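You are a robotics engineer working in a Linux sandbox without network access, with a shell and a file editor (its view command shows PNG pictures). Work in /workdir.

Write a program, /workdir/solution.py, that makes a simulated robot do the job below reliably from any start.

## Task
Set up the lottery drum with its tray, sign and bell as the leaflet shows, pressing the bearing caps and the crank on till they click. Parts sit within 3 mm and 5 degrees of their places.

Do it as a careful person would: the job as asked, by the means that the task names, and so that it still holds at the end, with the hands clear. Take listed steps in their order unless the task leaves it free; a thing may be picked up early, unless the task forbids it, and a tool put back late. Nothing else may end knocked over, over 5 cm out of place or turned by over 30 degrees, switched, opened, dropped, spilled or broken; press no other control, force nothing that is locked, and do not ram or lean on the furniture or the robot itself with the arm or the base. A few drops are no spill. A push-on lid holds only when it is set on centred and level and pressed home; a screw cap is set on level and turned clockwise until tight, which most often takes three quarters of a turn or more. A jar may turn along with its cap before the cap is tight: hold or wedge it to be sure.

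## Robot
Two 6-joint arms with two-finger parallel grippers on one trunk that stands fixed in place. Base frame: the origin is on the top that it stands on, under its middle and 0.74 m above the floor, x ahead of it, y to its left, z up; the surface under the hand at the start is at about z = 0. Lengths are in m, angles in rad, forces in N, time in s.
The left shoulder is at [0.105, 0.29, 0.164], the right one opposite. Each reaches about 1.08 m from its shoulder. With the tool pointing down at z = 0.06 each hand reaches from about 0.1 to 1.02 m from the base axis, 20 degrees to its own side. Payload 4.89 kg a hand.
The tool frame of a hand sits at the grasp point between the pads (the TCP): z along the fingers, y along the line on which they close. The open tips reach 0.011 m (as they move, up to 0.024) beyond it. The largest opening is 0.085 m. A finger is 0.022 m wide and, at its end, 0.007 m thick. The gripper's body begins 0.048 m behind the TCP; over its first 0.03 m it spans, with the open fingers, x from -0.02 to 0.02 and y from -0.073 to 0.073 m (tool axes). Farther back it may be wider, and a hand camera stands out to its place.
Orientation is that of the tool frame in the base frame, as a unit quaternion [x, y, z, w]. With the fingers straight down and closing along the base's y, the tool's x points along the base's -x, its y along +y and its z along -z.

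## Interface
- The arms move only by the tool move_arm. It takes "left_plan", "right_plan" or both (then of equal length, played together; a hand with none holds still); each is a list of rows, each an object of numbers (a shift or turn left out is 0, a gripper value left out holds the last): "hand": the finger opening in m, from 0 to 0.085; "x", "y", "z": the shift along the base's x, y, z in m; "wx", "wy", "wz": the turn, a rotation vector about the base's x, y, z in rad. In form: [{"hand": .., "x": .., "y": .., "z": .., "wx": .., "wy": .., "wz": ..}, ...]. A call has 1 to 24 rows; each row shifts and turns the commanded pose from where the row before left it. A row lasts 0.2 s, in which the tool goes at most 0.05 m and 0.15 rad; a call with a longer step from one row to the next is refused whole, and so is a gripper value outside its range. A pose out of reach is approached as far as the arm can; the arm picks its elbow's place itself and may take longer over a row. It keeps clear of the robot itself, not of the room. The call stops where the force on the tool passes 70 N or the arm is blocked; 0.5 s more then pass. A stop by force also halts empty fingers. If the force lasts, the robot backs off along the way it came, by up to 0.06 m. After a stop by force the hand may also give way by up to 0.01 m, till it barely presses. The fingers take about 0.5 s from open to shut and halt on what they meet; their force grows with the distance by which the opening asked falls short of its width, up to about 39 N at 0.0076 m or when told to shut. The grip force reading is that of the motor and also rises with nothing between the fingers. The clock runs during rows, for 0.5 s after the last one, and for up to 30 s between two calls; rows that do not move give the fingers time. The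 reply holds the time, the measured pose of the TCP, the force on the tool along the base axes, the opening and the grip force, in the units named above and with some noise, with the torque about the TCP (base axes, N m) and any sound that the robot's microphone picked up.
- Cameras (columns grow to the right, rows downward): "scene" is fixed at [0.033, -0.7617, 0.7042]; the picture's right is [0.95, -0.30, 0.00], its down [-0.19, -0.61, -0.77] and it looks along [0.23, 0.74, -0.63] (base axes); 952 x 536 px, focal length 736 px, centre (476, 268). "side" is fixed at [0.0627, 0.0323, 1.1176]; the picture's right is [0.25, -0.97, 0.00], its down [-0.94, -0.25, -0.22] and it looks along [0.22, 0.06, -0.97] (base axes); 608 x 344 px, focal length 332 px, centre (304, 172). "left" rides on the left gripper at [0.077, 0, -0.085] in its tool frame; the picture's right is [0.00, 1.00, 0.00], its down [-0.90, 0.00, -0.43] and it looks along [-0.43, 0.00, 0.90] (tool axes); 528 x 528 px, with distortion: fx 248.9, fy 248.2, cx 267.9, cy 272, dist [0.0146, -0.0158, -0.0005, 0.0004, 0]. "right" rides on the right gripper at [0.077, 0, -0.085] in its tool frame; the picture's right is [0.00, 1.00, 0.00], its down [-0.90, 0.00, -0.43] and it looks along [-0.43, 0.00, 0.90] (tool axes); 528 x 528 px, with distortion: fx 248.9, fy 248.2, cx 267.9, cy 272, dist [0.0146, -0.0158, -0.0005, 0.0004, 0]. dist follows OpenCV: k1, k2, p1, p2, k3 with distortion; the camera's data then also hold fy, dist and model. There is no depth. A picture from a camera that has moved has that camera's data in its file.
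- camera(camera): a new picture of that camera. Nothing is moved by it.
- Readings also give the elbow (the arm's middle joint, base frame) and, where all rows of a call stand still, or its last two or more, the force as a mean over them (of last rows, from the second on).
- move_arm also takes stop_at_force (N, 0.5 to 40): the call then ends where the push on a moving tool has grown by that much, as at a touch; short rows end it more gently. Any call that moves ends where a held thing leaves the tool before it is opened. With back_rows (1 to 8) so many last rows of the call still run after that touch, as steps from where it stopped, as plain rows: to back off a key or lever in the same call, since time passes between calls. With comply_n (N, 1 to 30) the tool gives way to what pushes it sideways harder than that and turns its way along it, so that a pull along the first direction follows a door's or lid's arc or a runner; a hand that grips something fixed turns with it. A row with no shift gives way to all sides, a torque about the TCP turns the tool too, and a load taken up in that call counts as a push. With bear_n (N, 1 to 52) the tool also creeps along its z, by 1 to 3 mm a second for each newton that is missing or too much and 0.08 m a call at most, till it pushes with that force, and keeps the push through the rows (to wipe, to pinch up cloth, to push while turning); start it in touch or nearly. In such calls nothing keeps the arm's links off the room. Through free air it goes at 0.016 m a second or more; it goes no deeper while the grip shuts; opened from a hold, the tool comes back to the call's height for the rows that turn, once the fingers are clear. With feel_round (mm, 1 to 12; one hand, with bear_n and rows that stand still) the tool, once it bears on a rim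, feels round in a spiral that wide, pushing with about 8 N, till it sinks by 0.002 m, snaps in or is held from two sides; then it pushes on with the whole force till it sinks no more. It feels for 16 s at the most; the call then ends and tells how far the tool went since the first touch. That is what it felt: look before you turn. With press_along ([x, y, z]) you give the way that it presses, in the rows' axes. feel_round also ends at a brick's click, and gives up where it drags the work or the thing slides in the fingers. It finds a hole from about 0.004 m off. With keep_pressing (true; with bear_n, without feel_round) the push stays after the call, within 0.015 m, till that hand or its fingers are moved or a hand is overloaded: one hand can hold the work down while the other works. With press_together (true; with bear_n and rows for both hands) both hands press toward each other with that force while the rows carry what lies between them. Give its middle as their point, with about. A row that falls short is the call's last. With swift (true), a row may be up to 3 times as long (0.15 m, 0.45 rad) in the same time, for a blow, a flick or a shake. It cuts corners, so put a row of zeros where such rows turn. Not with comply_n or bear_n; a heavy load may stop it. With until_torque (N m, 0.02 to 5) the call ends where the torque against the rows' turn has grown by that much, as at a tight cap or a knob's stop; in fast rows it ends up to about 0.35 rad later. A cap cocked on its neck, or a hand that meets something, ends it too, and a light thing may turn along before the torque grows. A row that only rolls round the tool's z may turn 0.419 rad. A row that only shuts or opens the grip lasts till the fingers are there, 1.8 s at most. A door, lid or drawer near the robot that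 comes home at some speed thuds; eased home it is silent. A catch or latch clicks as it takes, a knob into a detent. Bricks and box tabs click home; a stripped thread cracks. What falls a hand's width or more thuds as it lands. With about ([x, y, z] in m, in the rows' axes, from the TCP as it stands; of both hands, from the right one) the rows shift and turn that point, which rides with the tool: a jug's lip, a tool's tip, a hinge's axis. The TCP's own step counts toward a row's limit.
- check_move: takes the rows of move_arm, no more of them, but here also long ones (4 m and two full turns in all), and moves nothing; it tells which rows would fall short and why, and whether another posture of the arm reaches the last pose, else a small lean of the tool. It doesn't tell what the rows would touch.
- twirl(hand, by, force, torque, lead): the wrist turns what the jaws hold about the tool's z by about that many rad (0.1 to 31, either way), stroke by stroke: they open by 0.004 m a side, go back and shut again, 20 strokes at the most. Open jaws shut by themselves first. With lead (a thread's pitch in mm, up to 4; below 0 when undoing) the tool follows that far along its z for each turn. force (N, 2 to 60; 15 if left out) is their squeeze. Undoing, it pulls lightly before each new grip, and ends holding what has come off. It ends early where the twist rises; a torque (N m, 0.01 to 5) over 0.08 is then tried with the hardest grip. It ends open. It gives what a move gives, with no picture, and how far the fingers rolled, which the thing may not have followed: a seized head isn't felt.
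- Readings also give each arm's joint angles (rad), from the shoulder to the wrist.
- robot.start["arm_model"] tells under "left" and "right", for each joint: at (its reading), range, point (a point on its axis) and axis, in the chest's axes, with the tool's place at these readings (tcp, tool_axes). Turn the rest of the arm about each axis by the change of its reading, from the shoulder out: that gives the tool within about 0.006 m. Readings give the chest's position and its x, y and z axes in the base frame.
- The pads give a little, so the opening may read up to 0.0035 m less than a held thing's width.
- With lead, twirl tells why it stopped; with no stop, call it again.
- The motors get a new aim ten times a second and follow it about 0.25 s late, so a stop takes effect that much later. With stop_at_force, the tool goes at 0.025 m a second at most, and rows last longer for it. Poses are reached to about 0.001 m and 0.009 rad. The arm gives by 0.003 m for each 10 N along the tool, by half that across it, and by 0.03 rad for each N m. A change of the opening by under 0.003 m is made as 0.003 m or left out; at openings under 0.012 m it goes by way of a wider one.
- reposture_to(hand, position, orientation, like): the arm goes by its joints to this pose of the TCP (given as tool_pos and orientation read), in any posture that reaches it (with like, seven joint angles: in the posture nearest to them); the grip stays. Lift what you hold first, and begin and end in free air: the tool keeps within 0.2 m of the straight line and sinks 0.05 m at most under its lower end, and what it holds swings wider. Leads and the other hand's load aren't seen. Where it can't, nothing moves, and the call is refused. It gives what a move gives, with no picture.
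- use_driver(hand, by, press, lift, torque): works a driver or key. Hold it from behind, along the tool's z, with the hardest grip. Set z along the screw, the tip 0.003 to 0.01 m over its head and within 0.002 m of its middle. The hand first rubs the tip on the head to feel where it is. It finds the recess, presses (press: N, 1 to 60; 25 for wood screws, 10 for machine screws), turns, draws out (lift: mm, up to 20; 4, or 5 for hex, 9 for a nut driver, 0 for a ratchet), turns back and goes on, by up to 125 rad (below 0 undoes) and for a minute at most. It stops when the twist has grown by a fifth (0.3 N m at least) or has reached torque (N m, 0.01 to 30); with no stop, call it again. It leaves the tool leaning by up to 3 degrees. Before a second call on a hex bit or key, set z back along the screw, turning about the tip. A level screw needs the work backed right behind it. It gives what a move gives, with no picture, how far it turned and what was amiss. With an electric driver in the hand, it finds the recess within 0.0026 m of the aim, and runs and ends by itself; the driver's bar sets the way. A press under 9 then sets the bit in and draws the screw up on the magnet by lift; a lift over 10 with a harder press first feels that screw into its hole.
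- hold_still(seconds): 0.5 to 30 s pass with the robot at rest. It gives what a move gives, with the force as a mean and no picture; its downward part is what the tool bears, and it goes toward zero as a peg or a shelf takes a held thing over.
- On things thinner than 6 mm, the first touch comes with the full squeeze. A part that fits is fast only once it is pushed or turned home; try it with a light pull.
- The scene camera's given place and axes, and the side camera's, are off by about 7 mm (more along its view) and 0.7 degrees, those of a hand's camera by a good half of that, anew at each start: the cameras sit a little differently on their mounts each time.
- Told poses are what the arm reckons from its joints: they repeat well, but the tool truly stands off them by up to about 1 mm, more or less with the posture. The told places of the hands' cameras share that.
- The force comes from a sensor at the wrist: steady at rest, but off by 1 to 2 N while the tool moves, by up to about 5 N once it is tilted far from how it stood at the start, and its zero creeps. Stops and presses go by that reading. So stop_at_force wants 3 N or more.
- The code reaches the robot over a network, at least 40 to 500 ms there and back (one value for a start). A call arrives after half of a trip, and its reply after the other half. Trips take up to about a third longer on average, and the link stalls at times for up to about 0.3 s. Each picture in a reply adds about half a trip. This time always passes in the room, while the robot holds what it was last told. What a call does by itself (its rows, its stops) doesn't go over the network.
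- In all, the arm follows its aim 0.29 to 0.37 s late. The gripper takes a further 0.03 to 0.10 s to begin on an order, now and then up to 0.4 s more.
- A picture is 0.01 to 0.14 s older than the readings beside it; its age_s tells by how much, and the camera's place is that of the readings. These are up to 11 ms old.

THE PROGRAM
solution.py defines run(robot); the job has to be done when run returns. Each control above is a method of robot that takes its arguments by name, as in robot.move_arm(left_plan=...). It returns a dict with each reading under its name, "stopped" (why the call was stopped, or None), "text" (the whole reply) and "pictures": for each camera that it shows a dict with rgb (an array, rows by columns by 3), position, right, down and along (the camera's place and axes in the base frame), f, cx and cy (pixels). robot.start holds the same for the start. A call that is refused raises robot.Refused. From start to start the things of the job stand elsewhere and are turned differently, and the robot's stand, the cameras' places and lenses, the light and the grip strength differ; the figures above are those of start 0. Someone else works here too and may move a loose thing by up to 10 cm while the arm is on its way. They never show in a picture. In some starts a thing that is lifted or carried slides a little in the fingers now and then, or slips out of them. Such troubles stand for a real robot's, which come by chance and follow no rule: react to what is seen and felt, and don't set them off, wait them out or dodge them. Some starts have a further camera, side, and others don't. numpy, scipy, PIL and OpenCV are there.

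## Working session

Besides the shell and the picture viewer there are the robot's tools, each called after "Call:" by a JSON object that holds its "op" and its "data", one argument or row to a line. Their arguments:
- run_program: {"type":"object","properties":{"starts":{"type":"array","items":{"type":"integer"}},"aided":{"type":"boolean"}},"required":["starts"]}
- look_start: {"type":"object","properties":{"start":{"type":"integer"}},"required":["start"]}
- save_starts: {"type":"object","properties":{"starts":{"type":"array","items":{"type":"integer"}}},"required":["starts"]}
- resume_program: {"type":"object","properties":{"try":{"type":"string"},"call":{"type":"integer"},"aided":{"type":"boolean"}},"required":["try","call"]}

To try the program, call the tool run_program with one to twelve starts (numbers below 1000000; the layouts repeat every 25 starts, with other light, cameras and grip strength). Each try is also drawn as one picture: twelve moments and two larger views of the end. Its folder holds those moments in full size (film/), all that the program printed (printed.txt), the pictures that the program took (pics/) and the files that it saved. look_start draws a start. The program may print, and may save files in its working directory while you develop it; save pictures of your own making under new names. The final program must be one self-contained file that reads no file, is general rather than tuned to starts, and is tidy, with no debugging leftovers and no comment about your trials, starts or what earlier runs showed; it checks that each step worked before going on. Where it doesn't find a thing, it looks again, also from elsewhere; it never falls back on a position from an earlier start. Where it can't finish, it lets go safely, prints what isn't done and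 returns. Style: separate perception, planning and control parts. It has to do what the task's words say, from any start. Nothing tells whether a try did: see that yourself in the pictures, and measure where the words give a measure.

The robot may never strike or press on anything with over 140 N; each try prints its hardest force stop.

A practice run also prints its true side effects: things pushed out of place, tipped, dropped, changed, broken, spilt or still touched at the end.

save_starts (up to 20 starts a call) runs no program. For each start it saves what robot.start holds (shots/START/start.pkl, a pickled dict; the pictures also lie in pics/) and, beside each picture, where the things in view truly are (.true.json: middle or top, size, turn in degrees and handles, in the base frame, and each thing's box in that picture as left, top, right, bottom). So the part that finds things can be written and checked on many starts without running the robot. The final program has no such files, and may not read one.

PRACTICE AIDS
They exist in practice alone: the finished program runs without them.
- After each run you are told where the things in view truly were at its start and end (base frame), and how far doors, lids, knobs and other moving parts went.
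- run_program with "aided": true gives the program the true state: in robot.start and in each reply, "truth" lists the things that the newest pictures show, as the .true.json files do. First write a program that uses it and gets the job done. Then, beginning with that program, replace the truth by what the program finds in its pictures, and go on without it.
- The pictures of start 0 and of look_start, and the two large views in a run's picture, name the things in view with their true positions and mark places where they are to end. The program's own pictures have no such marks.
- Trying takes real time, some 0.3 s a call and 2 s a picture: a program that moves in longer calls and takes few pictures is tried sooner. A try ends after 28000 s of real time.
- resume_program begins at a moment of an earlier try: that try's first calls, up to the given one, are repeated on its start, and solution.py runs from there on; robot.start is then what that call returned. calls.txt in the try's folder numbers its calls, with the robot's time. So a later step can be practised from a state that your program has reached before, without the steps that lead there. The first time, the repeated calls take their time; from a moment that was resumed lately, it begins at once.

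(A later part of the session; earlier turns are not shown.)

```bash
cd /workdir && cat src/c_robot.py src/d_perception.py
```

```text
# =============================================================================
# The robot: its joints, its links as balls and its gripper as solids
# =============================================================================

HANDS = ("left", "right")
OTHER = {"left": "right", "right": "left"}
MIRROR = {"left": np.array([1.0, -1.0, 1.0, 1.0]), "right": np.ones(4)}
ARM_FOOT = np.array([0.06, -0.42, 0.0])
SHOULDER_HEIGHT, UPPER_ARM, FOREARM, WRIST_LINK, TOOL_LENGTH = 0.164, 0.425, 0.3922, 0.1, 0.242
UPPER_ARM_SIDE, FOREARM_SIDE, WRIST_SIDE = 0.138, 0.007, 0.134
JOINT_LOW = np.array([-2.85, -1.55, 0.25, -1.05, 0.35, -2.92])
JOINT_HIGH = np.array([2.85, 1.85, 2.78, 4.65, 2.79, 2.92])
WIDEST = 0.085
DOWN = np.diag([-1.0, 1.0, -1.0, 1.0])
CAMERA = shift(0.077, 0, -0.085) @ turn(-25.5 * DEG * Y) @ turn(90 * DEG * Z)

# Balls along the arm: from which joint to which, how many, their radius, and how far the robot keeps off them.
LINKS = ((0, 0, 1, 0.08, 0.012), (0, 1, 4, 0.066, 0.022), (1, 2, 3, 0.066, 0.022), (2, 3, 9, 0.056, 0.024),
         (3, 4, 3, 0.066, 0.042), (4, 5, 10, 0.047, 0.016), (5, 6, 4, 0.05, 0.008), (6, 7, 3, 0.05, 0.008),
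         (7, 8, 3, 0.046, 0.008))
LINK_OF_BALL = np.concatenate([[index] * link[2] for index, link in enumerate(LINKS)])
BALL_RADII, BALL_MARGINS = np.array([link[3:] for link in LINKS])[LINK_OF_BALL].T


def mirrored(hand, poses):
    return poses * MIRROR[hand] * MIRROR[hand][:, None]


def forward(hand, joints):
    """The tool's poses and the centres of the arm's balls for rows of joint angles."""
    pan, lift, bend, pitch, yaw, roll = np.atleast_2d(joints).T[:, :, None]
    ahead, aside = np.cos(pan) * X + np.sin(pan) * Y, np.cos(pan) * Y - np.sin(pan) * X

    def leaning(angle):
        return np.sin(angle) * ahead + np.cos(angle) * Z

    link = leaning(lift + bend + np.pi / 2 - pitch)
    along = np.cos(yaw) * aside + np.sin(yaw) * np.cross(aside, link)
    across = -np.cos(roll) * link - np.sin(roll) * np.cross(along, link)
    chain = np.cumsum(np.broadcast_arrays(
        ARM_FOOT, SHOULDER_HEIGHT * Z, UPPER_ARM_SIDE * aside, UPPER_ARM * leaning(lift),
        (FOREARM_SIDE - UPPER_ARM_SIDE) * aside, FOREARM * leaning(lift + bend),
        (WRIST_SIDE - FOREARM_SIDE) * aside, WRIST_LINK * link, 0.075 * along), axis=0)
    poses = np.tile(np.eye(4), (len(pan), 1, 1))
    poses[:, :3] = np.stack([across, np.cross(along, across), along, chain[7] + TOOL_LENGTH * along], axis=2)
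    balls = [chain[a] + share * (chain[b] - chain[a]) for a, b, count, *_ in LINKS for share in np.linspace(0, 1, count)]
    return mirrored(hand, poses), np.stack(balls, axis=1) * MIRROR[hand][:3]


def joints_for(hand, pose):
    """The elbow-up joint angles for a pose of the tool, or None where it is out of reach."""
    pose = mirrored(hand, pose)
    along = pose[:3, 2]
    wrist = pose[:3, 3] - TOOL_LENGTH * along - ARM_FOOT - SHOULDER_HEIGHT * Z
    reach = np.hypot(*wrist[:2])
    if reach < WRIST_SIDE + 0.02:
        return None
    pan = np.arctan2(wrist[1], wrist[0]) - np.arcsin(WRIST_SIDE / reach)
    ahead, aside = np.array([np.cos(pan), np.sin(pan), 0]), np.array([-np.sin(pan), np.cos(pan), 0])
    link = unit(np.cross(along, aside))
    out, up = (wrist - WRIST_LINK * link) @ np.c_[ahead, Z]
    cosine = (out ** 2 + up ** 2 - UPPER_ARM ** 2 - FOREARM ** 2) / (2 * UPPER_ARM * FOREARM)
    if abs(cosine) > 1:
        return None
    bend = np.arccos(cosine)
    lift = np.arctan2(out, up) - np.arctan2(FOREARM * np.sin(bend), UPPER_ARM + FOREARM * cosine)
    pitch = 1.8 + wrap(lift + bend + np.pi / 2 - np.arctan2(link @ ahead, link[2]) - 1.8)
    roll = np.arctan2(-np.cross(along, link) @ pose[:3, 0], -link @ pose[:3, 0])
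    joints = np.array([pan, lift, bend, pitch, np.arccos(np.clip(along @ aside, -1, 1)), roll])
    return joints if np.all((joints > JOINT_LOW) & (joints < JOINT_HIGH)) else None


def fingertip(opening):
    """How far the fingertips reach beyond the TCP."""
    return 57.15 * MM * np.sqrt(1 - (opening / 2 / (57.15 * MM) - 0.1045) ** 2) - 32.6 * MM


@functools.lru_cache(maxsize=None)
def _gripper(opening):
    half, tip = opening / 2, fingertip(opening * MM) / MM
    widest = 61 + 12 * opening / 85
    pieces = (([(half, tip), (half + 7, tip), (half + 13, tip - 9), (half + 13, tip - 42), (half, tip - 42)], 11.2),
              ([(half + 2, tip - 38), (half + 14, tip - 38), (half + 31, tip - 44), (half + 31, tip - 58),
                (half + 2, tip - 58)], 16),
              ([(half + 2, tip - 48), (half + 31, tip - 48), (widest, -62), (widest, -92), (12, -92), (8, -75)], 20))
    solids = [Solid(np.array([(x, side * y, z) for y, z in points for x in (-depth, depth)]) * MM)
              for points, depth in pieces for side in (-1, 1)]
    palm = [(i * x, j * y, z) for x, y, z in ((15, 26, -48), (21, 42, -72), (26, 42, -100)) for i in (-1, 1) for j in (-1, 1)]
    solids += [Solid(np.array(palm) * MM), turned([(-170, 40), (-98, 40)], None, sides=12),
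               box((-53, -28), (-18, 18), (-121, -83)), box((35, 99), (-18, 18), (-122, -86))]
    return Shape(solids, spacing=8 * MM)


def gripper(opening):
    return _gripper(int(round(opening / MM)))


MAST = Shape(
    [turned([(0, 52), (52, 52)], None, sides=12), turned([(52, 25), (90, 25)], None, sides=12),
     box((-118, 77), (-42, 42), (86, 107)),
     Solid(np.array([(x + i, j, z) for x, z in ((0, 100), (-140, 1120)) for i in (-24, 24) for j in (-24, 24)]) * MM)],
    spacing=20 * MM)

# =============================================================================
# Perception
# =============================================================================

# Ranges of redness, yellowness and log brightness, all relative to the table's top.
COLOURS = {
    "black": ((-0.07, 0.06), (-0.09, 0.06), (-9.0, -0.62)),
    "brown": ((0.09, 0.30), (0.02, 0.22), (-2.1, -0.4)),
    "wood": ((0.035, 0.19), (0.09, 0.33), (-1.5, 0.2)),
    "gold": ((0.03, 0.22), (0.20, 0.50), (-1.6, 0.2)),
    "red": ((0.21, 1.00), (-0.10, 0.13), (-2.0, 0.0)),
    "rack": ((0.01, 0.11), (0.02, 0.14), (-2.1, -0.7)),
    "card": ((0.025, 0.30), (0.02, 0.30), (-1.3, 0.1)),
    "handle": ((0.05, 0.28), (0.00, 0.18), (-2.6, -0.8)),
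}
SOFTNESS = (0.012, 0.012, 0.12)


def _tones(light):
    """Redness, yellowness and log brightness of each pixel, taking the bright grey in the picture as white."""
    samples = light[::4, ::4].reshape(-1, 3) + 1e-4
    logs = np.log(samples)
    casts, cast = logs[:, ::2] - logs[:, 1:2], np.zeros(2)
    bright = logs[:, 1] > np.percentile(logs[:, 1], 55)
    for radius in (0.6, 0.4, 0.2, 0.15):
        offset = np.linalg.norm(casts - cast, axis=1)
        grey = bright & (offset <= max(radius, np.percentile(offset[bright], 3)))
        cast = np.median(casts[grey], axis=0)
    levels = (cv2.GaussianBlur(light, (0, 0), 0.6) / np.median(samples[grey], axis=0)) ** (1 / 2.2) + 0.04
    total = levels.sum(axis=2)
    return np.dstack([(levels[..., 0] - levels[..., 1]) / total, (levels[..., 1] - levels[..., 2]) / total, np.log(total / 3)])


class View:
    """One picture of a hand's camera, with what the robot itself hides in it."""

    def __init__(self, picture, mount, bodies, balls):
        axes = Rotation.from_matrix(np.c_[picture["right"], picture["down"], picture["along"]]).as_matrix()
        self.told, self.mount = frame(axes, picture["position"]), mount
        self.focal = np.array([picture["f"], picture.get("fy", picture["f"])])
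        self.middle = np.array([picture["cx"], picture["cy"]])
        self.lens = np.array(picture.get("dist", np.zeros(5)), float)
        self.light = (picture["rgb"].astype(np.float32) / 255) ** 2.2
        self.tones = _tones(self.light)
        self.size = np.array(self.light.shape[1::-1])
        self.bodies, self.balls = bodies, balls
        self._maps, self._blocked = {}, None

    @property
    def pose(self):
        return self.told @ self.mount

    @property
    def eye(self):
        return self.pose[:3, 3]

    def project(self, points):
        """Pixels of points; those that the lens does not take in land far outside."""
        local = place(inverse(self.pose), points)
        flat = np.clip(local[..., :2] / np.maximum(local[..., 2:], 1e-4), -1.6, 1.6)
        x, y = flat[..., 0], flat[..., 1]
        k1, k2, p1, p2, _ = self.lens
        square = np.minimum(x * x + y * y, 2.4)
        bent = flat * (1 + square * (k1 + square * k2))[..., None]
        bent += np.stack([2 * p1 * x * y + p2 * (square + 2 * x * x), p1 * (square + 2 * y * y) + 2 * p2 * x * y], axis=-1)
        return bent * self.focal + self.middle

    def colour(self, name):
        """How well each pixel matches a colour, from 0 to 1."""
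        if name not in self._maps:
            low, high = np.array(COLOURS[name], np.float32).T
            inside = np.minimum(self.tones - low, high - self.tones) / np.array(SOFTNESS, np.float32)
            self._maps[name] = np.clip(0.5 + 0.35 * inside.min(axis=2), 0, 1)
        return self._maps[name]

    def read(self, image, pixels):
        column, row = np.moveaxis(np.clip(np.rint(pixels), 0, self.size - 1).astype(int), -1, 0)
        return image[row, column]

    def framed(self, pixels):
        return np.all((pixels > 4) & (pixels < self.size - 5), axis=-1)

    def behind_robot(self, points):
        """Which points have a part of the robot between them and the camera."""
        eye, sights = self.eye, points - self.eye
        hidden = np.zeros(len(points), bool)
        for shape, pose in self.bodies:
            into = inverse(pose)
            hidden |= shape.hides(place(into, points), place(into, eye))
        centres, radii = self.balls
        shares = np.clip(sights @ (centres - eye).T / (sights ** 2).sum(axis=1)[:, None], 0, 1)
        return hidden | (np.linalg.norm(eye + shares[..., None] * sights[:, None] - centres, axis=2) < radii).any(axis=1)

    def open(self, pixels):
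        """Which pixels show the room, not the robot."""
        if self._blocked is None:
            grid = np.stack(np.meshgrid(*(np.arange(2, size, 6.0) for size in self.size)), axis=-1)
            rays = np.dstack([(grid - self.middle) / self.focal, np.ones(grid.shape[:2])]) @ self.pose[:3, :3].T
            lengths = np.minimum(1.0, (self.eye[2] - 0.01) / np.maximum(-rays[..., 2:], 1e-6))
            hidden = self.behind_robot((self.eye + rays * lengths).reshape(-1, 3)).reshape(grid.shape[:2])
            blocked = cv2.resize(hidden.astype(np.uint8), tuple(self.size), interpolation=cv2.INTER_NEAREST)
            near = cv2.dilate(blocked, np.ones((29, 29), np.uint8)) & (self.colour("black") > 0.5)
            _, labels = cv2.connectedComponents(near | blocked)
            self._blocked = cv2.dilate(np.isin(labels, labels[blocked > 0]).astype(np.uint8), np.ones((7, 7), np.uint8)) > 0
        return self.framed(pixels) & ~self.read(self._blocked, pixels)


def _behind(view, points, others):
    """Which points have one of some things, given as shapes and poses, between them and the camera."""
    hidden = np.zeros(len(points), bool)
    for shape, pose in others:
        into = inverse(pose)
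        hidden |= shape.hides(place(into, points), place(into, view.eye))
    return hidden


def _edges_in(view, shape, pose):
    """The shape's edge points that face the camera: their indices, pixels, outward directions, and which are outline."""
    sights = unit(place(inverse(pose), view.eye) - shape.edge_points)
    front = [(normals * sights).sum(axis=1) > 0.0 for normals in shape.edge_faces]
    rim = front[0] != front[1]
    picked = np.flatnonzero(rim | (front[0] & ~shape.edge_rounded))
    local = shape.edge_points[picked]
    outward = shape.edge_faces[0][picked] + shape.edge_faces[1][picked]
    pixels, along, out = view.project(place(pose, local + MM * np.array([0 * local, shape.edge_ways[picked], outward])))
    across = unit(along - pixels)[:, ::-1] * (1, -1)
    across *= np.where((across * (out - pixels)).sum(axis=1) < 0, -1, 1)[:, None]
    return picked, pixels, across, rim[picked]


class Edges:
    """The edge points of a shape that a view shows, each with the steps in brightness found across it."""

    def __init__(self, view, shape, pose, others, reach, held=False):
        picked, pixels, across, rim = _edges_in(view, shape, pose)
        points = place(pose, shape.edge_points[picked])
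        seen = view.framed(pixels) & ~shape.hides(shape.edge_points[picked], place(inverse(pose), view.eye))
        picked, pixels, across, rim, points = (a[seen] for a in (picked, pixels, across, rim, points))
        side = (across @ view.pose[:3, :2].T) * np.linalg.norm(points - view.eye, axis=1)[:, None] * 2.5 / view.focal[0]
        beside = np.vstack([points - side, points + side])
        hidden = _behind(view, beside, others) | (view.behind_robot(beside) if held else ~view.open(view.project(beside)))
        seen = ~hidden.reshape(2, -1).any(axis=0)
        picked, pixels, across, rim = (a[seen] for a in (picked, pixels, across, rim))

        offsets = pixels[None] - pixels[:, None]
        apart = np.abs(np.einsum("ijk,ik->ij", offsets, across))
        aside = np.abs(np.einsum("ijk,ik->ij", offsets, across[:, ::-1] * (1, -1)))
        crowded = (apart > 0.7) & (apart < 3.0) & (aside < 4) & (np.abs(across @ across.T) > 0.93)
        kept = rim | ~(crowded & rim).any(axis=1)
        self.view, self.local, self.groups = view, shape.edge_points[picked[kept]], shape.edge_colours[picked[kept]]
        self.pixels, self.across, self.rim = pixels[kept], across[kept], rim[kept]
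        self.weights = np.where(self.rim, 1.0, 0.6) * np.where((crowded & kept).any(axis=1)[kept], 0.3, 1.0)
        self.steps, self.strengths = self._scan(reach) if kept.any() else np.zeros((2, 0, 3))

    def _scan(self, reach):
        """The three strongest steps across each edge point: how far out they lie and how strong they are."""
        places = np.arange(-reach - 1.5, reach + 1.6, 0.5)
        lines = self.pixels[:, None] + places[:, None] * self.across[:, None]
        profile = 0
        for aside in (-1.5, -0.5, 0.5, 1.5):
            spots = (lines + aside * (self.across[:, ::-1] * (1, -1))[:, None]).astype(np.float32)
            profile = profile + cv2.remap(self.view.light, spots[..., 0], spots[..., 1], cv2.INTER_CUBIC) / 4
        slope = np.linalg.norm(profile[:, 4:] - profile[:, :-4], axis=2)
        level = np.linalg.norm(profile[:, 4:] + profile[:, :-4], axis=2)[:, 1:-1] + 0.03
        before, here, after = slope[:, :-2], slope[:, 1:-1], slope[:, 2:]
        strength = np.where((here > before) & (here >= after), here / level, 0.0)
        spot = places[3:-3] + 0.25 * (before - after) / np.minimum(before - 2 * here + after, -1e-9)
        best = np.argsort(-strength, axis=1)[:, :3]
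        return np.take_along_axis(spot, best, axis=1), np.take_along_axis(strength, best, axis=1)

    def match(self, pose, spread):
        """For the shape at a pose: how far each point is from its likeliest step, and how well that fits."""
        moved = ((self.view.project(place(pose, self.local)) - self.pixels) * self.across).sum(axis=1)
        misses = self.steps - moved[:, None]
        fits = np.clip((self.strengths - 0.03) / 0.17, 0, 1) / (1 + (misses / spread) ** 2) ** 2
        best, rows = fits.argmax(axis=1), np.arange(len(fits))
        return misses[rows, best], fits[rows, best]

    def slopes(self, pose, axes):
        """How each point moves across its edge with a shift and turn in some axes."""
        points = place(pose, self.local)
        here = self.view.project(points)
        gradient = np.stack([((self.view.project(points + 1e-5 * way) - here) * self.across).sum(axis=1) / 1e-5
                             for way in axes[:3, :3].T], axis=1)
        return np.c_[gradient, np.cross(place(inverse(axes), points), gradient)]


LYING = np.array([15 * MM, 15 * MM, 0.5 * MM, 0.1 * DEG, 0.1 * DEG, 12 * DEG])
MOUNT_SPREAD = np.array([4 * MM] * 3 + [0.5 * DEG] * 3)


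def fit(shape, pose, views, others=(), spread=LYING, axes=None, reaches=(7, 4, 2.5), held=False, calibrate=False):
    """Moves a shape's pose, within the spread of a shift and turn in some axes, until its edges lie on the pictures'.

    With calibrate, the mount of the views' camera is corrected as well.
    """
    axes = shift(*place(pose, shape.centre)) if axes is None else axes
    count = 12 if calibrate else 6
    prior = np.diag(1 / np.r_[spread, MOUNT_SPREAD][:count] ** 2)
    state, start = np.zeros(count), pose
    for reach in reaches:
        sets = [edges for view in views for edges in [Edges(view, shape, pose, others, reach, held)] if len(edges.local) > 3]
        for width in np.array([0.6, 0.45, 0.35, 0.3]) * reach:
            matrix, vector = prior.copy(), -prior @ state
            for edges in sets:
                misses, fits = edges.match(pose, width)
                slopes = edges.slopes(pose, axes)
                if calibrate:
                    slopes = np.c_[slopes, -edges.slopes(pose, edges.view.pose)]
                weights = fits * edges.weights * min(1.0, 60 / len(fits)) / (0.5 * width) ** 2
                matrix += slopes.T @ (slopes * weights[:, None])
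                vector += slopes.T @ (misses * weights)
            step = np.linalg.solve(matrix, vector)
            state += step
            pose = axes @ twist(state[:6]) @ inverse(axes) @ start
            if calibrate:
                views[0].mount[:] = views[0].mount @ twist(step[6:])
    return pose


def _mean_of_groups(values, groups):
    """A mean in which each group of points counts about the same, and how much there was to go by."""
    parts = [(values[groups == name].mean(), min((groups == name).sum() / 12, 1.0)) for name in set(groups)]
    weight = sum(share for _, share in parts)
    return sum(value * share for value, share in parts) / max(weight, 1e-9), weight


def likeness(shape, pose, views, others=(), held=False):
    """How well pictures show a shape at a pose, from 0 to 1, and the largest share of it that one of them takes in."""
    scores, weights, largest = [], [], 0.0
    for view in views:
        eye = place(inverse(pose), view.eye)
        facing = (shape.skin_normals * unit(eye - shape.skin)).sum(axis=1) > 0.25
        facing &= np.isin(shape.skin_colours, list(COLOURS))
        facing[facing] = ~shape.hides(shape.skin[facing] + 0.1 * MM * shape.skin_normals[facing], eye)
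        points, names = place(pose, shape.skin[facing]), shape.skin_colours[facing]
        pixels = view.project(points)
        seen = (view.framed(pixels) & ~view.behind_robot(points)) if held else view.open(pixels)
        seen[seen] = ~_behind(view, points[seen], others)
        edges = Edges(view, shape, pose, others, 2.5, held) if seen.sum() > 4 else None
        if edges is None or len(edges.local) < 5:
            continue
        matches = np.zeros(len(points))
        for name in set(names):
            matches[names == name] = view.read(view.colour(name), pixels[names == name])
        colour, _ = _mean_of_groups(matches[seen], names[seen])
        counted = edges.rim | (edges.groups == "")
        support, _ = _mean_of_groups(edges.match(pose, 2.0)[1][counted], edges.groups[counted])
        scores.append(np.sqrt((0.1 + 0.9 * colour) * support ** 1.5))
        weights.append(seen.mean() ** 2 / np.linalg.norm(eye - shape.centre))
        largest = max(largest, seen.mean())
    return (np.average(scores, weights=weights) if scores else 0.0), largest


def _seeds(shape, rest, views, middle, reach, floor, others, count):
    """Places near a middle where the pictures show much of a shape's colours."""
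    step = max(6 * MM, shape.radius / 6)
    xs, ys = (np.arange(middle[k] - reach[k], middle[k] + reach[k], step) for k in (0, 1))
    grid = np.stack(np.meshgrid(xs, ys, indexing="ij"), axis=-1).reshape(-1, 2)
    points = np.c_[grid, floor(grid) + place(rest, shape.centre)[2]]
    size, total, weight = 0.45 * shape.radius / step, 0.0, 0.15
    for view in views:
        pixels = view.project(points)
        found = np.max([view.read(view.colour(name), pixels) for name in set(shape.skin_colours) & set(COLOURS)], axis=0)
        seen = view.open(pixels)
        seen[seen & (found > 0.1)] = ~_behind(view, points[seen & (found > 0.1)], others)
        total, weight = total + found * seen, weight + seen
    evidence = (total / weight).reshape(len(xs), len(ys))
    evidence = cv2.GaussianBlur(evidence, (0, 0), size) - 0.7 * cv2.GaussianBlur(evidence, (0, 0), 3 * size)
    peaks = (evidence == cv2.dilate(evidence, np.ones((5, 5)))) & (evidence > 0.03)
    return grid[peaks.ravel()][np.argsort(-evidence[peaks])[:count]]


def _contrasts(shape, pose, views, shifts):
    """For a pose under each of some shifts: how much more the shape's colours lie within its outline than around it."""
    total, weight = np.zeros(len(shifts)), 0.25
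    for view in views:
        facing = np.flatnonzero((shape.skin_normals * unit(place(inverse(pose), view.eye) - shape.skin)).sum(axis=1) > 0.3)
        facing = facing[::max(1, len(facing) // 150)]
        picked, pixels, across, rim = _edges_in(view, shape, pose)
        rim = np.flatnonzero(rim)[::max(1, rim.sum() // 70)]
        centre = view.project(place(pose, shape.centre) + shifts)
        moves = (centre - view.project(place(pose, shape.centre)))[:, None]
        margin = max(2.5, 0.12 * shape.radius * view.focal[0] / np.linalg.norm(place(pose, shape.centre) - view.eye))
        means = []
        for spots, names in ((view.project(place(pose, shape.skin[facing])), shape.skin_colours[facing]),
                             (pixels[rim] + margin * across[rim], shape.edge_colours[picked[rim]])):
            spots, found, counted = spots + moves, 0.0, 1e-6
            seen = view.open(spots)
            for name in set(names) & set(COLOURS):
                own = names == name
                share = 1 / np.sqrt(own.sum())
                found = found + share * (view.read(view.colour(name), spots[:, own]) * seen[:, own]).sum(axis=1)
                counted = counted + share * seen[:, own].sum(axis=1)
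            means.append((found / counted, seen.mean(axis=1) if len(names) else 0.0))
        total += (means[0][0] - 0.8 * means[1][0]) * means[0][1] ** 2
        weight += means[0][1] ** 2
    return total / weight


def _best_views(views, shape, point, count):
    """The views that take in most of a shape at a point, from nearest."""
    around = point + 0.6 * shape.radius * np.vstack([np.zeros(3), X, -X, Y, -Y])
    worth = [view.open(view.project(around)).mean() ** 3 / np.linalg.norm(view.eye - point) for view in views]
    return [views[k] for k in np.argsort(worth)[::-1][:count] if worth[k] > 0.1]


def search(shape, rests, turns, views, middle, reach, others=(), floor=lambda points: 0 * points[..., 0], seeds=8):
    """Likely poses of a shape that rests within reach of a middle, best first, each with its likeness."""
    step = max(3 * MM, shape.radius / 9)
    shifts = step * np.array([(i, j, 0) for i in range(-4, 5) for j in range(-4, 5)])
    guesses = []
    for seed in _seeds(shape, rests[0], views, middle, reach, floor, others, seeds):
        origin = shift(*seed, floor(seed))
        near = _best_views(views, shape, place(origin @ rests[0], shape.centre), 3)
        for rest, angle in itertools.product(rests, turns) if near else []:
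            pose = origin @ turn(angle * Z) @ rest
            contrasts = _contrasts(shape, pose, near, shifts)
            guesses.append((contrasts.max(), shift(*shifts[contrasts.argmax()]) @ pose))
    guesses.sort(key=lambda guess: -guess[0])
    tried, found = [], []
    for contrast, pose in guesses:
        if contrast < max(0.12, 0.4 * guesses[0][0]) or len(tried) >= seeds + 2:
            break
        close = [old for old in tried if np.linalg.norm(place(old, shape.centre) - place(pose, shape.centre)) < shape.radius]
        if len(close) >= 4 or any(gap(old, pose)[1] < 25 * DEG for old in close):
            continue
        tried.append(pose)
        near = _best_views(views, shape, place(pose, shape.centre), 4)
        pixels = shape.radius * near[0].focal[0] / np.linalg.norm(near[0].eye - pose[:3, 3]) if near else 0
        pose = fit(shape, pose, near, others, reaches=(np.clip(0.2 * pixels, 4, 12), 4, 2.5))
        found.append((likeness(shape, pose, near, others)[0], pose))
    return sorted(found, key=lambda item: -item[0])


def left_wall(views):
    """The plane over the table's left edge, found as a long line where the top ends in a dark gap; or None."""
    best = 0.12, None
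    along, out = np.arange(-0.3, 0.3, 0.015), np.arange(0.42, 1.0, 0.003)
    for angle in np.arange(-22, 22, 0.5) * DEG:
        axes = shift(0.35) @ turn(angle * Z)
        points = place(axes, along[:, None, None] * X + out[:, None] * Y)
        total, count = 0.0, 0.0
        for view in views:
            pixels = view.project(points)
            level, seen = view.read(view.tones[..., 2], pixels), view.open(pixels)
            seen = seen[:, :-4] & seen[:, 4:]
            total = total + (np.clip(level[:, :-4] - level[:, 4:], -0.1, 0.4) * seen).sum(axis=0)
            count = count + seen.sum(axis=0)
        steps = total / np.maximum(count, len(along) / 2)
        if steps.max() > best[0]:
            best = steps.max(), np.r_[-axes[:3, 1], axes[:3, 1] @ axes[:3, 3] + out[steps.argmax() + 2]]
    return best[1]


class Scene:
    """Where the things stand.  A part that sits in the rack or on the base moves with it."""

    def __init__(self):
        self.poses, self.holders, self.walls = {}, {}, []

    def add(self, name, pose, holder=None):
        self.poses[name], self.holders[name] = pose, holder

    def remove(self, name):
        del self.poses[name], self.holders[name]

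    def group(self, name):
        return [name] + [other for other, holder in self.holders.items() if holder == name]

    def move(self, name, pose):
        change = pose @ inverse(self.poses[name])
        for other in self.group(name):
            self.poses[other] = change @ self.poses[other]

    def bodies(self, *left_out):
        return [(kind_of(name).shape, pose) for name, pose in self.poses.items() if name not in left_out]

    def seat(self, name):
        return self.poses["base"] @ STEPS[name].seat
```

```bash
cd /workdir && cat src/e_planning.py src/f_control.py
```

```text
# =============================================================================
# Planning
# =============================================================================

FAR = 0.04            # clearances are not measured beyond this
TRAVEL_MARGIN = 0.02  # kept on the way from one place to another
WORK_MARGIN = 1.2 * MM
ARM_PADDING = 0.008
JOINT_LEVERS = np.array([0.6, 0.6, 0.45, 0.3, 0.3, 0.1])


class Space:
    """What one arm has to stay clear of: table, walls, things, itself and, if its joints are given, the other arm."""

    def __init__(self, hand, walls=(), bodies=(), other_joints=None, other_opening=WIDEST, other_load=None, shunned=()):
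        self.hand, self.shunned = hand, shunned
        self.planes = np.array([(0, 0, 1, 0)] + list(walls), float)
        tools, balls = forward(OTHER[hand], np.zeros(6) if other_joints is None else other_joints)
        counted = LINK_OF_BALL <= (1 if other_joints is None else len(LINKS))
        self.other_balls, self.other_radii = balls[0, counted], (BALL_RADII + BALL_MARGINS)[counted]
        bodies = list(bodies)
        if other_joints is not None:
            bodies.append((gripper(other_opening), tools[0]))
        if other_load is not None:
            bodies.append((other_load[0], tools[0] @ other_load[1]))
        self.bodies = [(shape, inverse(pose)) for shape, pose in bodies]

    def clearance(self, joints, opening, load=None, table=True):
        """The least room around arm, gripper and load, for each row of joint angles."""
        tools, balls = forward(self.hand, joints)
        probes = gripper(opening).probes
        if load is not None:
            probes = np.vstack([probes, place(load[1], load[0].probes)])
        points = np.einsum("nij,mj->nmi", tools[:, :3, :3], probes) + tools[:, None, :3, 3]
        middle = probes.mean(axis=0)
        middles, spread = tools[:, :3, :3] @ middle + tools[:, :3, 3], np.linalg.norm(probes - middle, axis=1).max()
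        moving = LINK_OF_BALL >= 3
        links, radii = balls[:, moving], BALL_RADII[moving] + ARM_PADDING

        room = np.full(len(tools), FAR)
        for posture in self.shunned:
            room[np.abs(np.atleast_2d(joints) - posture) @ JOINT_LEVERS < 0.05] = -FAR
        for plane in self.planes[0 if table else 1:]:
            room = np.min([room, (points @ plane[:3] + plane[3]).min(axis=1),
                           (links @ plane[:3] + plane[3] - radii).min(axis=1)], axis=0)
        for shape, into in self.bodies:
            rows = np.flatnonzero(shape.within(place(into, middles), spread + FAR))
            local = place(into, points[rows])
            near = shape.within(local, FAR)
            np.minimum.at(room, rows[near.nonzero()[0]], shape.distance(local[near]))
            local = place(into, links)
            near = shape.within(local, radii.max() + FAR)
            np.minimum.at(room, near.nonzero()[0], shape.distance(local[near]) - radii[near.nonzero()[1]])

        own = np.isin(LINK_OF_BALL, (0, 1, 2, 3, 5))
        others = np.broadcast_to(self.other_balls, (len(tools),) + self.other_balls.shape)
        centres = np.concatenate([others, balls[:, own]], axis=1)
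        sizes = np.r_[self.other_radii, (BALL_RADII + BALL_MARGINS)[own]]
        rows, picks = np.nonzero(np.linalg.norm(centres - middles[:, None], axis=2) < sizes + spread + FAR)
        np.minimum.at(room, rows, np.linalg.norm(points[rows] - centres[rows, picks, None], axis=2).min(axis=1) - sizes[picks])
        apart = np.linalg.norm(links[:, :, None] - self.other_balls, axis=3) - radii[:, None] - self.other_radii
        wrist, trunk = LINK_OF_BALL >= 6, LINK_OF_BALL <= 3
        folded = (np.linalg.norm(balls[:, wrist, None] - balls[:, None, trunk], axis=3)
                  - BALL_RADII[wrist, None] - BALL_RADII[trunk])
        return np.min([room, apart.min(axis=(1, 2)), folded.min(axis=(1, 2))], axis=0)

    def room_along(self, poses, opening, load=None):
        """The least clearance over some poses of the tool; negative where one is out of reach."""
        path = reach_all(self.hand, poses)
        return -1.0 if path is None else self.clearance(path, opening, load).min()


def between(start, end, step=0.01):
    """Evenly spaced poses on the straight way from one pose to another, both included."""
    way, spin = end[:3, 3] - start[:3, 3], rotation_between(start, end)
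    count = max(1, int(np.ceil(max(np.linalg.norm(way), 0.15 * np.linalg.norm(spin)) / step - 1e-6)))
    return [shift(*way * share) @ turn(spin * share, start[:3, 3]) @ start for share in np.linspace(0, 1, count + 1)]


def reach_all(hand, poses):
    """Joint angles for a run of poses, or None unless the arm can go through them without a flip."""
    path = [joints_for(hand, pose) for pose in poses]
    if any(joints is None for joints in path) or np.abs(np.diff(path, axis=0)).max(initial=0) > 1.0:
        return None


def _sweep(start, end):
    return np.linspace(start, end, 2 + int(np.abs(end - start) @ JOINT_LEVERS / 0.025))


def _rise(space, joints, opening, load):
    """The way straight up from a posture, as far as it is free: joint angles, heights and clearances."""
    pose, path = forward(space.hand, joints)[0][0], [joints]
    for up in np.arange(0.01, 0.46 - pose[2, 3], 0.01):
        joints = joints_for(space.hand, shift(z=up) @ pose)
        if joints is None or np.abs(joints - path[-1]).max() > 0.5:
            break
        path.append(joints)
    room = space.clearance(path, opening, load)
    free = np.logical_and.accumulate(room >= min(room[0] - 1.5 * MM, 4 * MM))
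    end = 1 + np.flatnonzero(free & (room >= min(room[free].max() - MM, TRAVEL_MARGIN)))[-1]
    return np.array(path[:end]), pose[2, 3] + 0.01 * np.arange(end), room[:end]


def _detour(free_part, start, goal):
    """Grows a tree of free moves from each end until they meet.  Gives the corners of the way, or None."""
    random, trees = np.random.default_rng(0), ([[start]], [[goal]])
    for turn_number in range(240):
        target = start + random.uniform() * (goal - start) + random.normal(size=6) * (0.4, 0.3, 0.4, 0.4, 0.3, 0.9)
        target, ends = np.clip(target, JOINT_LOW, JOINT_HIGH), []
        for tree in trees[::1 if turn_number % 2 else -1]:
            branch = min(tree, key=lambda way: np.abs(way[-1] - target) @ JOINT_LEVERS)
            reached = free_part(branch[-1], target)
            tree.append(branch + [reached])
            ends.append(reached)
            target = reached
        if np.array_equal(*ends):
            way, corners = trees[0][-1] + trees[1][-1][-2::-1], [0]
            while corners[-1] < len(way) - 1:
                corners.append(next(k for k in range(len(way) - 1, corners[-1], -1) if k == corners[-1] + 1
                                    or np.array_equal(free_part(way[corners[-1]], way[k]), way[k])))
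            return [way[k] for k in corners]
    return None


def plan_route(space, start, goal, opening, load=None, lowest=0.0):
    """A free way in joint angles: up, across and down.  Gives the tool's poses and their clearances, or None."""
    rises = [_rise(space, joints, opening, load) for joints in (start, goal)]
    lowest = max(lowest, min(heights[0] for _, heights, _ in rises))
    for extra, search in ((0, False), (0.03, False), (0.07, False), (0.12, False), (0.2, False), (0.06, True)):
        tops = [min(np.searchsorted(heights, lowest + extra - 5 * MM), len(heights) - 1) for _, heights, _ in rises]
        up, down = (path[:top + 1] for (path, _, _), top in zip(rises, tops))
        floor = min(lowest, *(heights[top] for (_, heights, _), top in zip(rises, tops))) - 0.025
        margin = TRAVEL_MARGIN
        if search:
            margin = min(0.6 * margin, *(room[top] - 1.5 * MM for (_, _, room), top in zip(rises, tops)))

        def free_part(a, b):
            sweep = _sweep(a, b)
            free = (space.clearance(sweep, opening, load) >= margin) & (forward(space.hand, sweep)[0][:, 2, 3] >= floor)
            return b if free.all() else sweep[max(np.argmin(free) - 2, 0)]

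        corners = [up[-1], down[-1]]
        if free_part(*corners) is not corners[1]:
            corners = _detour(free_part, *corners) if search else None
        if corners is not None:
            path = np.vstack([up[:-1]] + [_sweep(a, b)[:-1] for a, b in zip(corners, corners[1:])] + [down[::-1]])
            return forward(space.hand, path)[0], space.clearance(path, opening, load)
    return None


def parks(space):
    """Free joint angles, high over the table, where an arm can wait."""
    options = np.array([(pan, lift, bend, lift + bend, np.pi / 2, 0.0)
                        for lift, bend in ((-0.25, 1.4), (0.0, 1.05)) for pan in (-0.85, -0.45, 0.0, 0.45, 0.95)])
    return options[space.clearance(options, WIDEST) > TRAVEL_MARGIN]


def plan_park(hand, options, work, opening):
    """Of the other arm's options, the first that leaves this hand's work most room; and that room."""
    best = None, -1.0
    for option in options:
        room = Space(hand, other_joints=option).clearance(work, opening, table=False).min()
        if room > best[1] + 3 * MM:
            best = option, room
        if room >= FAR:
            break
    return best


def camera_on(point, distance, bearing, slant, low_in_picture=0.0):
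    """The tool's pose whose camera sees a point from a distance, along a bearing and slanted from upright."""
    seen_at = np.arctan2(-CAMERA[0, 2], CAMERA[2, 2]) + low_in_picture
    tool = turn(bearing * Z) @ turn((seen_at - slant) * Y) @ DOWN
    eye = point - distance * (turn(bearing * Z) @ turn(-slant * Y))[:3, :3] @ -Z
    return shift(*eye - place(tool, CAMERA[:3, 3])) @ tool


def best_pose(space, poses, costs, now, opening, load=None):
    """Of some poses of the tool, the free one that costs least, counting the way there."""
    options = [(joints, pose, cost) for pose, cost in zip(poses, costs)
               for joints in [joints_for(space.hand, pose)] if joints is not None]
    if not options:
        return None
    joints = np.array([option[0] for option in options])
    room = space.clearance(joints, opening, load)
    total = np.array([option[2] for option in options]) + 0.15 * np.abs(joints - now).max(axis=1) + 2 * (1 - room / FAR)
    total[room < 0.6 * TRAVEL_MARGIN] = np.inf
    best = np.argmin(total)
    return (options[best][1], total[best]) if np.isfinite(total[best]) else None


Grasp = namedtuple("Grasp", "tool width cost")
Carry = namedtuple("Carry", "hand grasp opening target cost")
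STEEPEST = 56 * DEG
RELEASE_GAP = 0.011


def grasps_of(grips):
    """All the tool's poses in a part's own frame that its grips allow."""
    grasps = []
    for grip in grips:
        first = Z if abs(grip.axis[2]) < 0.5 else X
        for roll, closing in itertools.product(np.arange(24) * 15 * DEG, (grip.axis, -grip.axis)):
            along = turn(roll * grip.axis)[:3, :3] @ first
            for rank, depth in enumerate(grip.depths):
                origin = np.array(grip.point) * MM + (depth * MM - fingertip(grip.width * MM)) * along
                tool = frame(np.c_[np.cross(closing, along), closing, along], origin)
                grasps.append(Grasp(tool, grip.width * MM, grip.cost + 0.25 * rank))
    return grasps


def backed_off(tool, distance):
    return tool @ shift(z=-distance)


def strain(joints):
    """A cost that grows as joints come near their limits."""
    spare = np.minimum(joints - JOINT_LOW, JOINT_HIGH - joints)
    return np.maximum(1 - spare / 0.25, 0).sum()


def grasp_room(space, shape, pose, grasp, opening):
    """The clearance of a hand that comes to a part and shuts on it, or lets go of it and leaves."""
    tool = pose @ grasp.tool
    if shape.distance(place(grasp.tool, gripper(opening).probes)).min() < 2.5 * MM:
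        return -1.0
    room = space.room_along([shift(z=up) @ tool for up in (0, 0.015, 0.04, 0.07, 0.1)], grasp.width)
    if room > WORK_MARGIN:
        room = min(room, space.room_along([backed_off(tool, back) for back in (0, 0.02, 0.04, 0.06)], opening))
    return room


def work_of(hand, *tools):
    """The joint angles at and over some poses of the tool, which the other arm has to leave free."""
    poses = [shift(z=up) @ tool for tool in tools for up in (0, 0.06, 0.13, 0.2)]
    return np.array([joints for joints in (joints_for(hand, pose) for pose in poses) if joints is not None])


def plan_carry(spaces, kind, pose, targets, grasps=None):
    """The best hand, grasp and target for taking a part from its pose to one of the targets, or None."""
    grasps, options = grasps or grasps_of(kind.grips), []
    for grasp, hand in itertools.product(grasps, spaces):
        pick = pose @ grasp.tool
        start = joints_for(hand, pick) if slant(pick) < STEEPEST else None
        for target in targets if start is not None else []:
            put = target @ grasp.tool
            end = joints_for(hand, put) if slant(put) < STEEPEST else None
            if end is not None:
                cost = (grasp.cost + slant(pick) + slant(put) + 0.3 * (strain(start) + strain(end))
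                        + 0.08 * np.abs(end - start).max() + 0.6 * abs(pick[1, 3] - ARM_FOOT[1] * MIRROR[hand][1]))
                options += [Carry(hand, grasp, min(grasp.width + spare, WIDEST), target, cost + extra)
                            for spare, extra in ((0.02, 0), (RELEASE_GAP, 0.3))]
    waiting = {hand: parks(space) for hand, space in spaces.items()}
    known, best = {}, None

    def room_at(where, option, opening):
        key = (option.hand, id(where), id(option.grasp), opening)
        if key not in known:
            known[key] = grasp_room(spaces[option.hand], kind.shape, where, option.grasp, opening)
        return known[key]

    for option in sorted(options, key=lambda option: option.cost):
        if best is not None and option.cost > best.cost - 0.15:
            break
        room = room_at(option.target, option, min(option.grasp.width + RELEASE_GAP, WIDEST))
        if room > WORK_MARGIN:
            room = min(room, room_at(pose, option, option.opening))
        cost = option.cost + 1.2 * max(1 - room / (6 * MM), 0)
        if room > WORK_MARGIN and (best is None or cost < best.cost):
            work = work_of(option.hand, pose @ option.grasp.tool, option.target @ option.grasp.tool)
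            room = plan_park(option.hand, waiting[OTHER[option.hand]], work, option.opening)[1]
            cost += 1.0 - room / FAR
            if room > 5 * MM and (best is None or cost < best.cost):
                best = option._replace(cost=cost)
    return best

# =============================================================================
# Control
# =============================================================================

ROW_KEYS = ("x", "y", "z", "wx", "wy", "wz")
MOST_ROWS, LONGEST_ROW, WIDEST_TURN = 24, 0.045, 0.14


class Trouble(Exception):
    """A step has not gone as it should."""


class Arms:
    """Moves the arms and keeps their readings and the poses that they were last told."""

    def __init__(self, robot):
        self.robot = robot
        self.reading = robot.start
        self.aim = {hand: self.pose(hand) for hand in HANDS}
        self.clicks = 0

    def pose(self, hand):
        rotation = Rotation.from_quat(self.reading[hand + "_orientation"]).as_matrix()
        return frame(rotation, self.reading[hand + "_tool_pos"])

    def joints(self, hand):
        exact = joints_for(hand, self.pose(hand))
        told = np.delete(self.reading[hand + "_joint angles"], 2)
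        return exact if exact is not None and np.abs(exact - told).max() < 0.05 else told

    def force(self, hand):
        return np.array(self.reading[hand + "_wrist_force"])

    def opening(self, hand):
        return float(np.clip(self.reading[hand + "_width"], 0, WIDEST))

    def picture(self, hand):
        return self.robot.camera(camera=hand)["pictures"][hand]

    def _rows(self, hand, poses):
        steps = [np.r_[b[:3, 3] - a[:3, 3], rotation_between(a, b)] for a, b in zip([self.aim[hand]] + poses, poses)]
        return [dict(zip(ROW_KEYS, map(float, step))) for step in steps]

    def short_of(self, hand, poses):
        """The first pose on a way that the robot says it would not get to, or None."""
        picked = [poses[k] for k in np.unique(np.linspace(0, len(poses) - 1, MOST_ROWS).astype(int))]
        try:
            answer = self.robot.check_move(**{hand + "_plan": self._rows(hand, picked)})
        except self.robot.Refused:
            return None
        row = re.search(r"row (\d+)", answer.get(hand + " hand would fall short", ""))
        return picked[int(row.group(1)) - 1] if row else None

    def play(self, plans, opening=None, **options):
        """Takes each hand through its list of poses, a row for each.  Tells why it stopped early, if it did."""
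        rows = {hand: self._rows(hand, poses) for hand, poses in plans.items()}
        for hand in rows:
            if opening is not None:
                rows[hand][0]["hand"] = float(opening)
        for first in range(0, max(map(len, rows.values())), MOST_ROWS):
            call = {hand + "_plan": rows[hand][first:first + MOST_ROWS] for hand in rows}
            self.reading = self.robot.move_arm(**call, **options)
            self.clicks += bool(re.search("snap|click", str(self.reading.get("heard"))))
            if self.reading["stopped"]:
                self.aim.update({hand: self.pose(hand) for hand in plans})
                return self.reading["stopped"]
        self.aim.update({hand: poses[-1] for hand, poses in plans.items()})
        return None

    def follow(self, hand, poses, rooms, opening=None):
        """Goes along a planned way, the slower the less room there is."""
        picked, last = [], self.aim[hand]
        for index, pose in enumerate(poses):
            if index + 1 < len(poses):
                distance, angle = gap(last, poses[index + 1])
                share = np.clip(rooms[max(0, index - 2):index + 5].min() / FAR, 0.3, 1.0)
                if distance < share * LONGEST_ROW and angle < share * WIDEST_TURN:
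                    continue
            picked += _rows_to(last, pose, LONGEST_ROW)
            last = pose
        self._arrive(hand, self.play({hand: picked}, opening))

    def straight(self, hand, target, step=0.02, opening=None):
        """Goes straight to a pose through free air."""
        self._arrive(hand, self.play({hand: _rows_to(self.aim[hand], target, step)}, opening))

    def _arrive(self, hand, stopped):
        distance, angle = gap(self.aim[hand], self.pose(hand))
        if distance > 1.5 * MM or angle > 0.7 * DEG:
            self.aim[hand] = self.pose(hand)
        if stopped or distance > 6 * MM or angle > 3 * DEG:
            raise Trouble(f"the {hand} hand did not get there ({stopped or 'it fell short'})")

    def feel(self, hand, target, force, step=0.004):
        """Goes straight toward a pose until it is pushed back with a force.  Tells whether it was."""
        return bool(self.play({hand: _rows_to(self.aim[hand], target, step)}, stop_at_force=force))

    def set_fingers(self, hand, opening):
        self.play({hand: [self.aim[hand]] * 2}, opening)

    def rest(self, hand):
        self.play({hand: [self.aim[hand]] * 2})

    def settle(self, hand, target, point):
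        """Nudges the hand until a point that it carries reads where a pose of the tool would have it."""
        for _ in range(4):
            error = place(target, point) - place(self.pose(hand), point)
            if np.linalg.norm(error) < 0.3 * MM:
                return
            self.play({hand: [shift(*error) @ self.aim[hand]] * 2})


def _rows_to(start, end, step):
    distance, angle = gap(start, end)
    count = max(1, int(np.ceil(max(distance / step, angle / min(WIDEST_TURN, 5 * step)))))
    way, spin = end[:3, 3] - start[:3, 3], rotation_between(start, end)
    return [shift(*way * share) @ turn(spin * share, start[:3, 3]) @ start for share in np.arange(1, count + 1) / count]


Load = namedtuple("Load", "shape pose name grasp")
CRUISE = 0.21  # hands and loads travel above everything that stands on the table


class Pilot:
    """Takes the hands and their loads from place to place on planned ways, and takes their pictures."""

    def __init__(self, arms, scene):
        self.arms, self.scene = arms, scene
        self.loads = dict.fromkeys(HANDS)
        self.mounts = {hand: np.eye(4) for hand in HANDS}
        self.shunned = {hand: [] for hand in HANDS}

    def space(self, hand, *left_out, alone=False):
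        other = OTHER[hand]
        arm = (None, WIDEST, None) if alone else (self.arms.joints(other), self.arms.opening(other), self.loads[other])
        return Space(hand, self.scene.walls, self.scene.bodies(*left_out) + [(MAST, SAME)], *arm, self.shunned[hand])

    def view(self, hand, picture=None):
        bodies = [(MAST, SAME)] + [(gripper(self.arms.opening(h)), self.arms.pose(h)) for h in HANDS]
        balls = np.vstack([forward(h, self.arms.joints(h))[1][0] for h in HANDS]), np.tile(BALL_RADII, 2)
        return View(picture or self.arms.picture(hand), self.mounts[hand], bodies, balls)

    def carried(self):
        return [(load.shape, self.arms.pose(hand) @ load.pose) for hand, load in self.loads.items() if load]

    def cruise(self, hand):
        """The height of the tool at which what hangs under it passes over everything."""
        load = self.loads[hand]
        return CRUISE + (place(load.pose, load.shape.corners)[:, 2].max() if load else 0.02)

    def go(self, hand, goal, opening=None, lowest=None):
        """Takes a hand to a pose or to joint angles."""
        joints = goal if np.ndim(goal) == 1 else joints_for(hand, goal)
        width = max(self.arms.opening(hand), opening or 0)
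        for _ in range(4 if joints is not None else 0):
            route = plan_route(self.space(hand), self.arms.joints(hand), joints, width, self.loads[hand],
                               self.cruise(hand) if lowest is None else lowest)
            if route is None:
                break
            barred = self.arms.short_of(hand, route[0])
            if barred is None:
                return self.arms.follow(hand, *route, opening)
            self.shun(hand, barred)
        raise Trouble(f"there is no free way for the {hand} hand")

    def shun(self, hand, pose):
        joints = joints_for(hand, pose)
        if joints is not None:
            self.shunned[hand].append(joints)

    def make_way(self, hand, *tools):
        """Parks the other arm where it leaves this hand room at and over some poses."""
        other, arms = OTHER[hand], self.arms
        now, options = arms.joints(other), parks(self.space(other))
        options = list(options[np.argsort(np.abs(options - now).max(axis=1))])
        if arms.pose(other)[2, 3] > 0.4:
            options.insert(0, now)
        park, _ = plan_park(hand, options, np.vstack([*work_of(hand, *tools), arms.joints(hand)]), WIDEST)
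        if park is not None and park is not now:
            self.go(other, park)

    def go_to_best(self, hand, poses, costs, opening=None):
        """Takes a hand to the best of some poses.  Tells whether one was free."""
        best = best_pose(self.space(hand, alone=True), poses, costs, self.arms.joints(hand),
                         max(self.arms.opening(hand), opening or 0), self.loads[hand])
        if best is not None:
            self.make_way(hand, best[0])
            self.go(hand, best[0], opening)
        return best is not None
```

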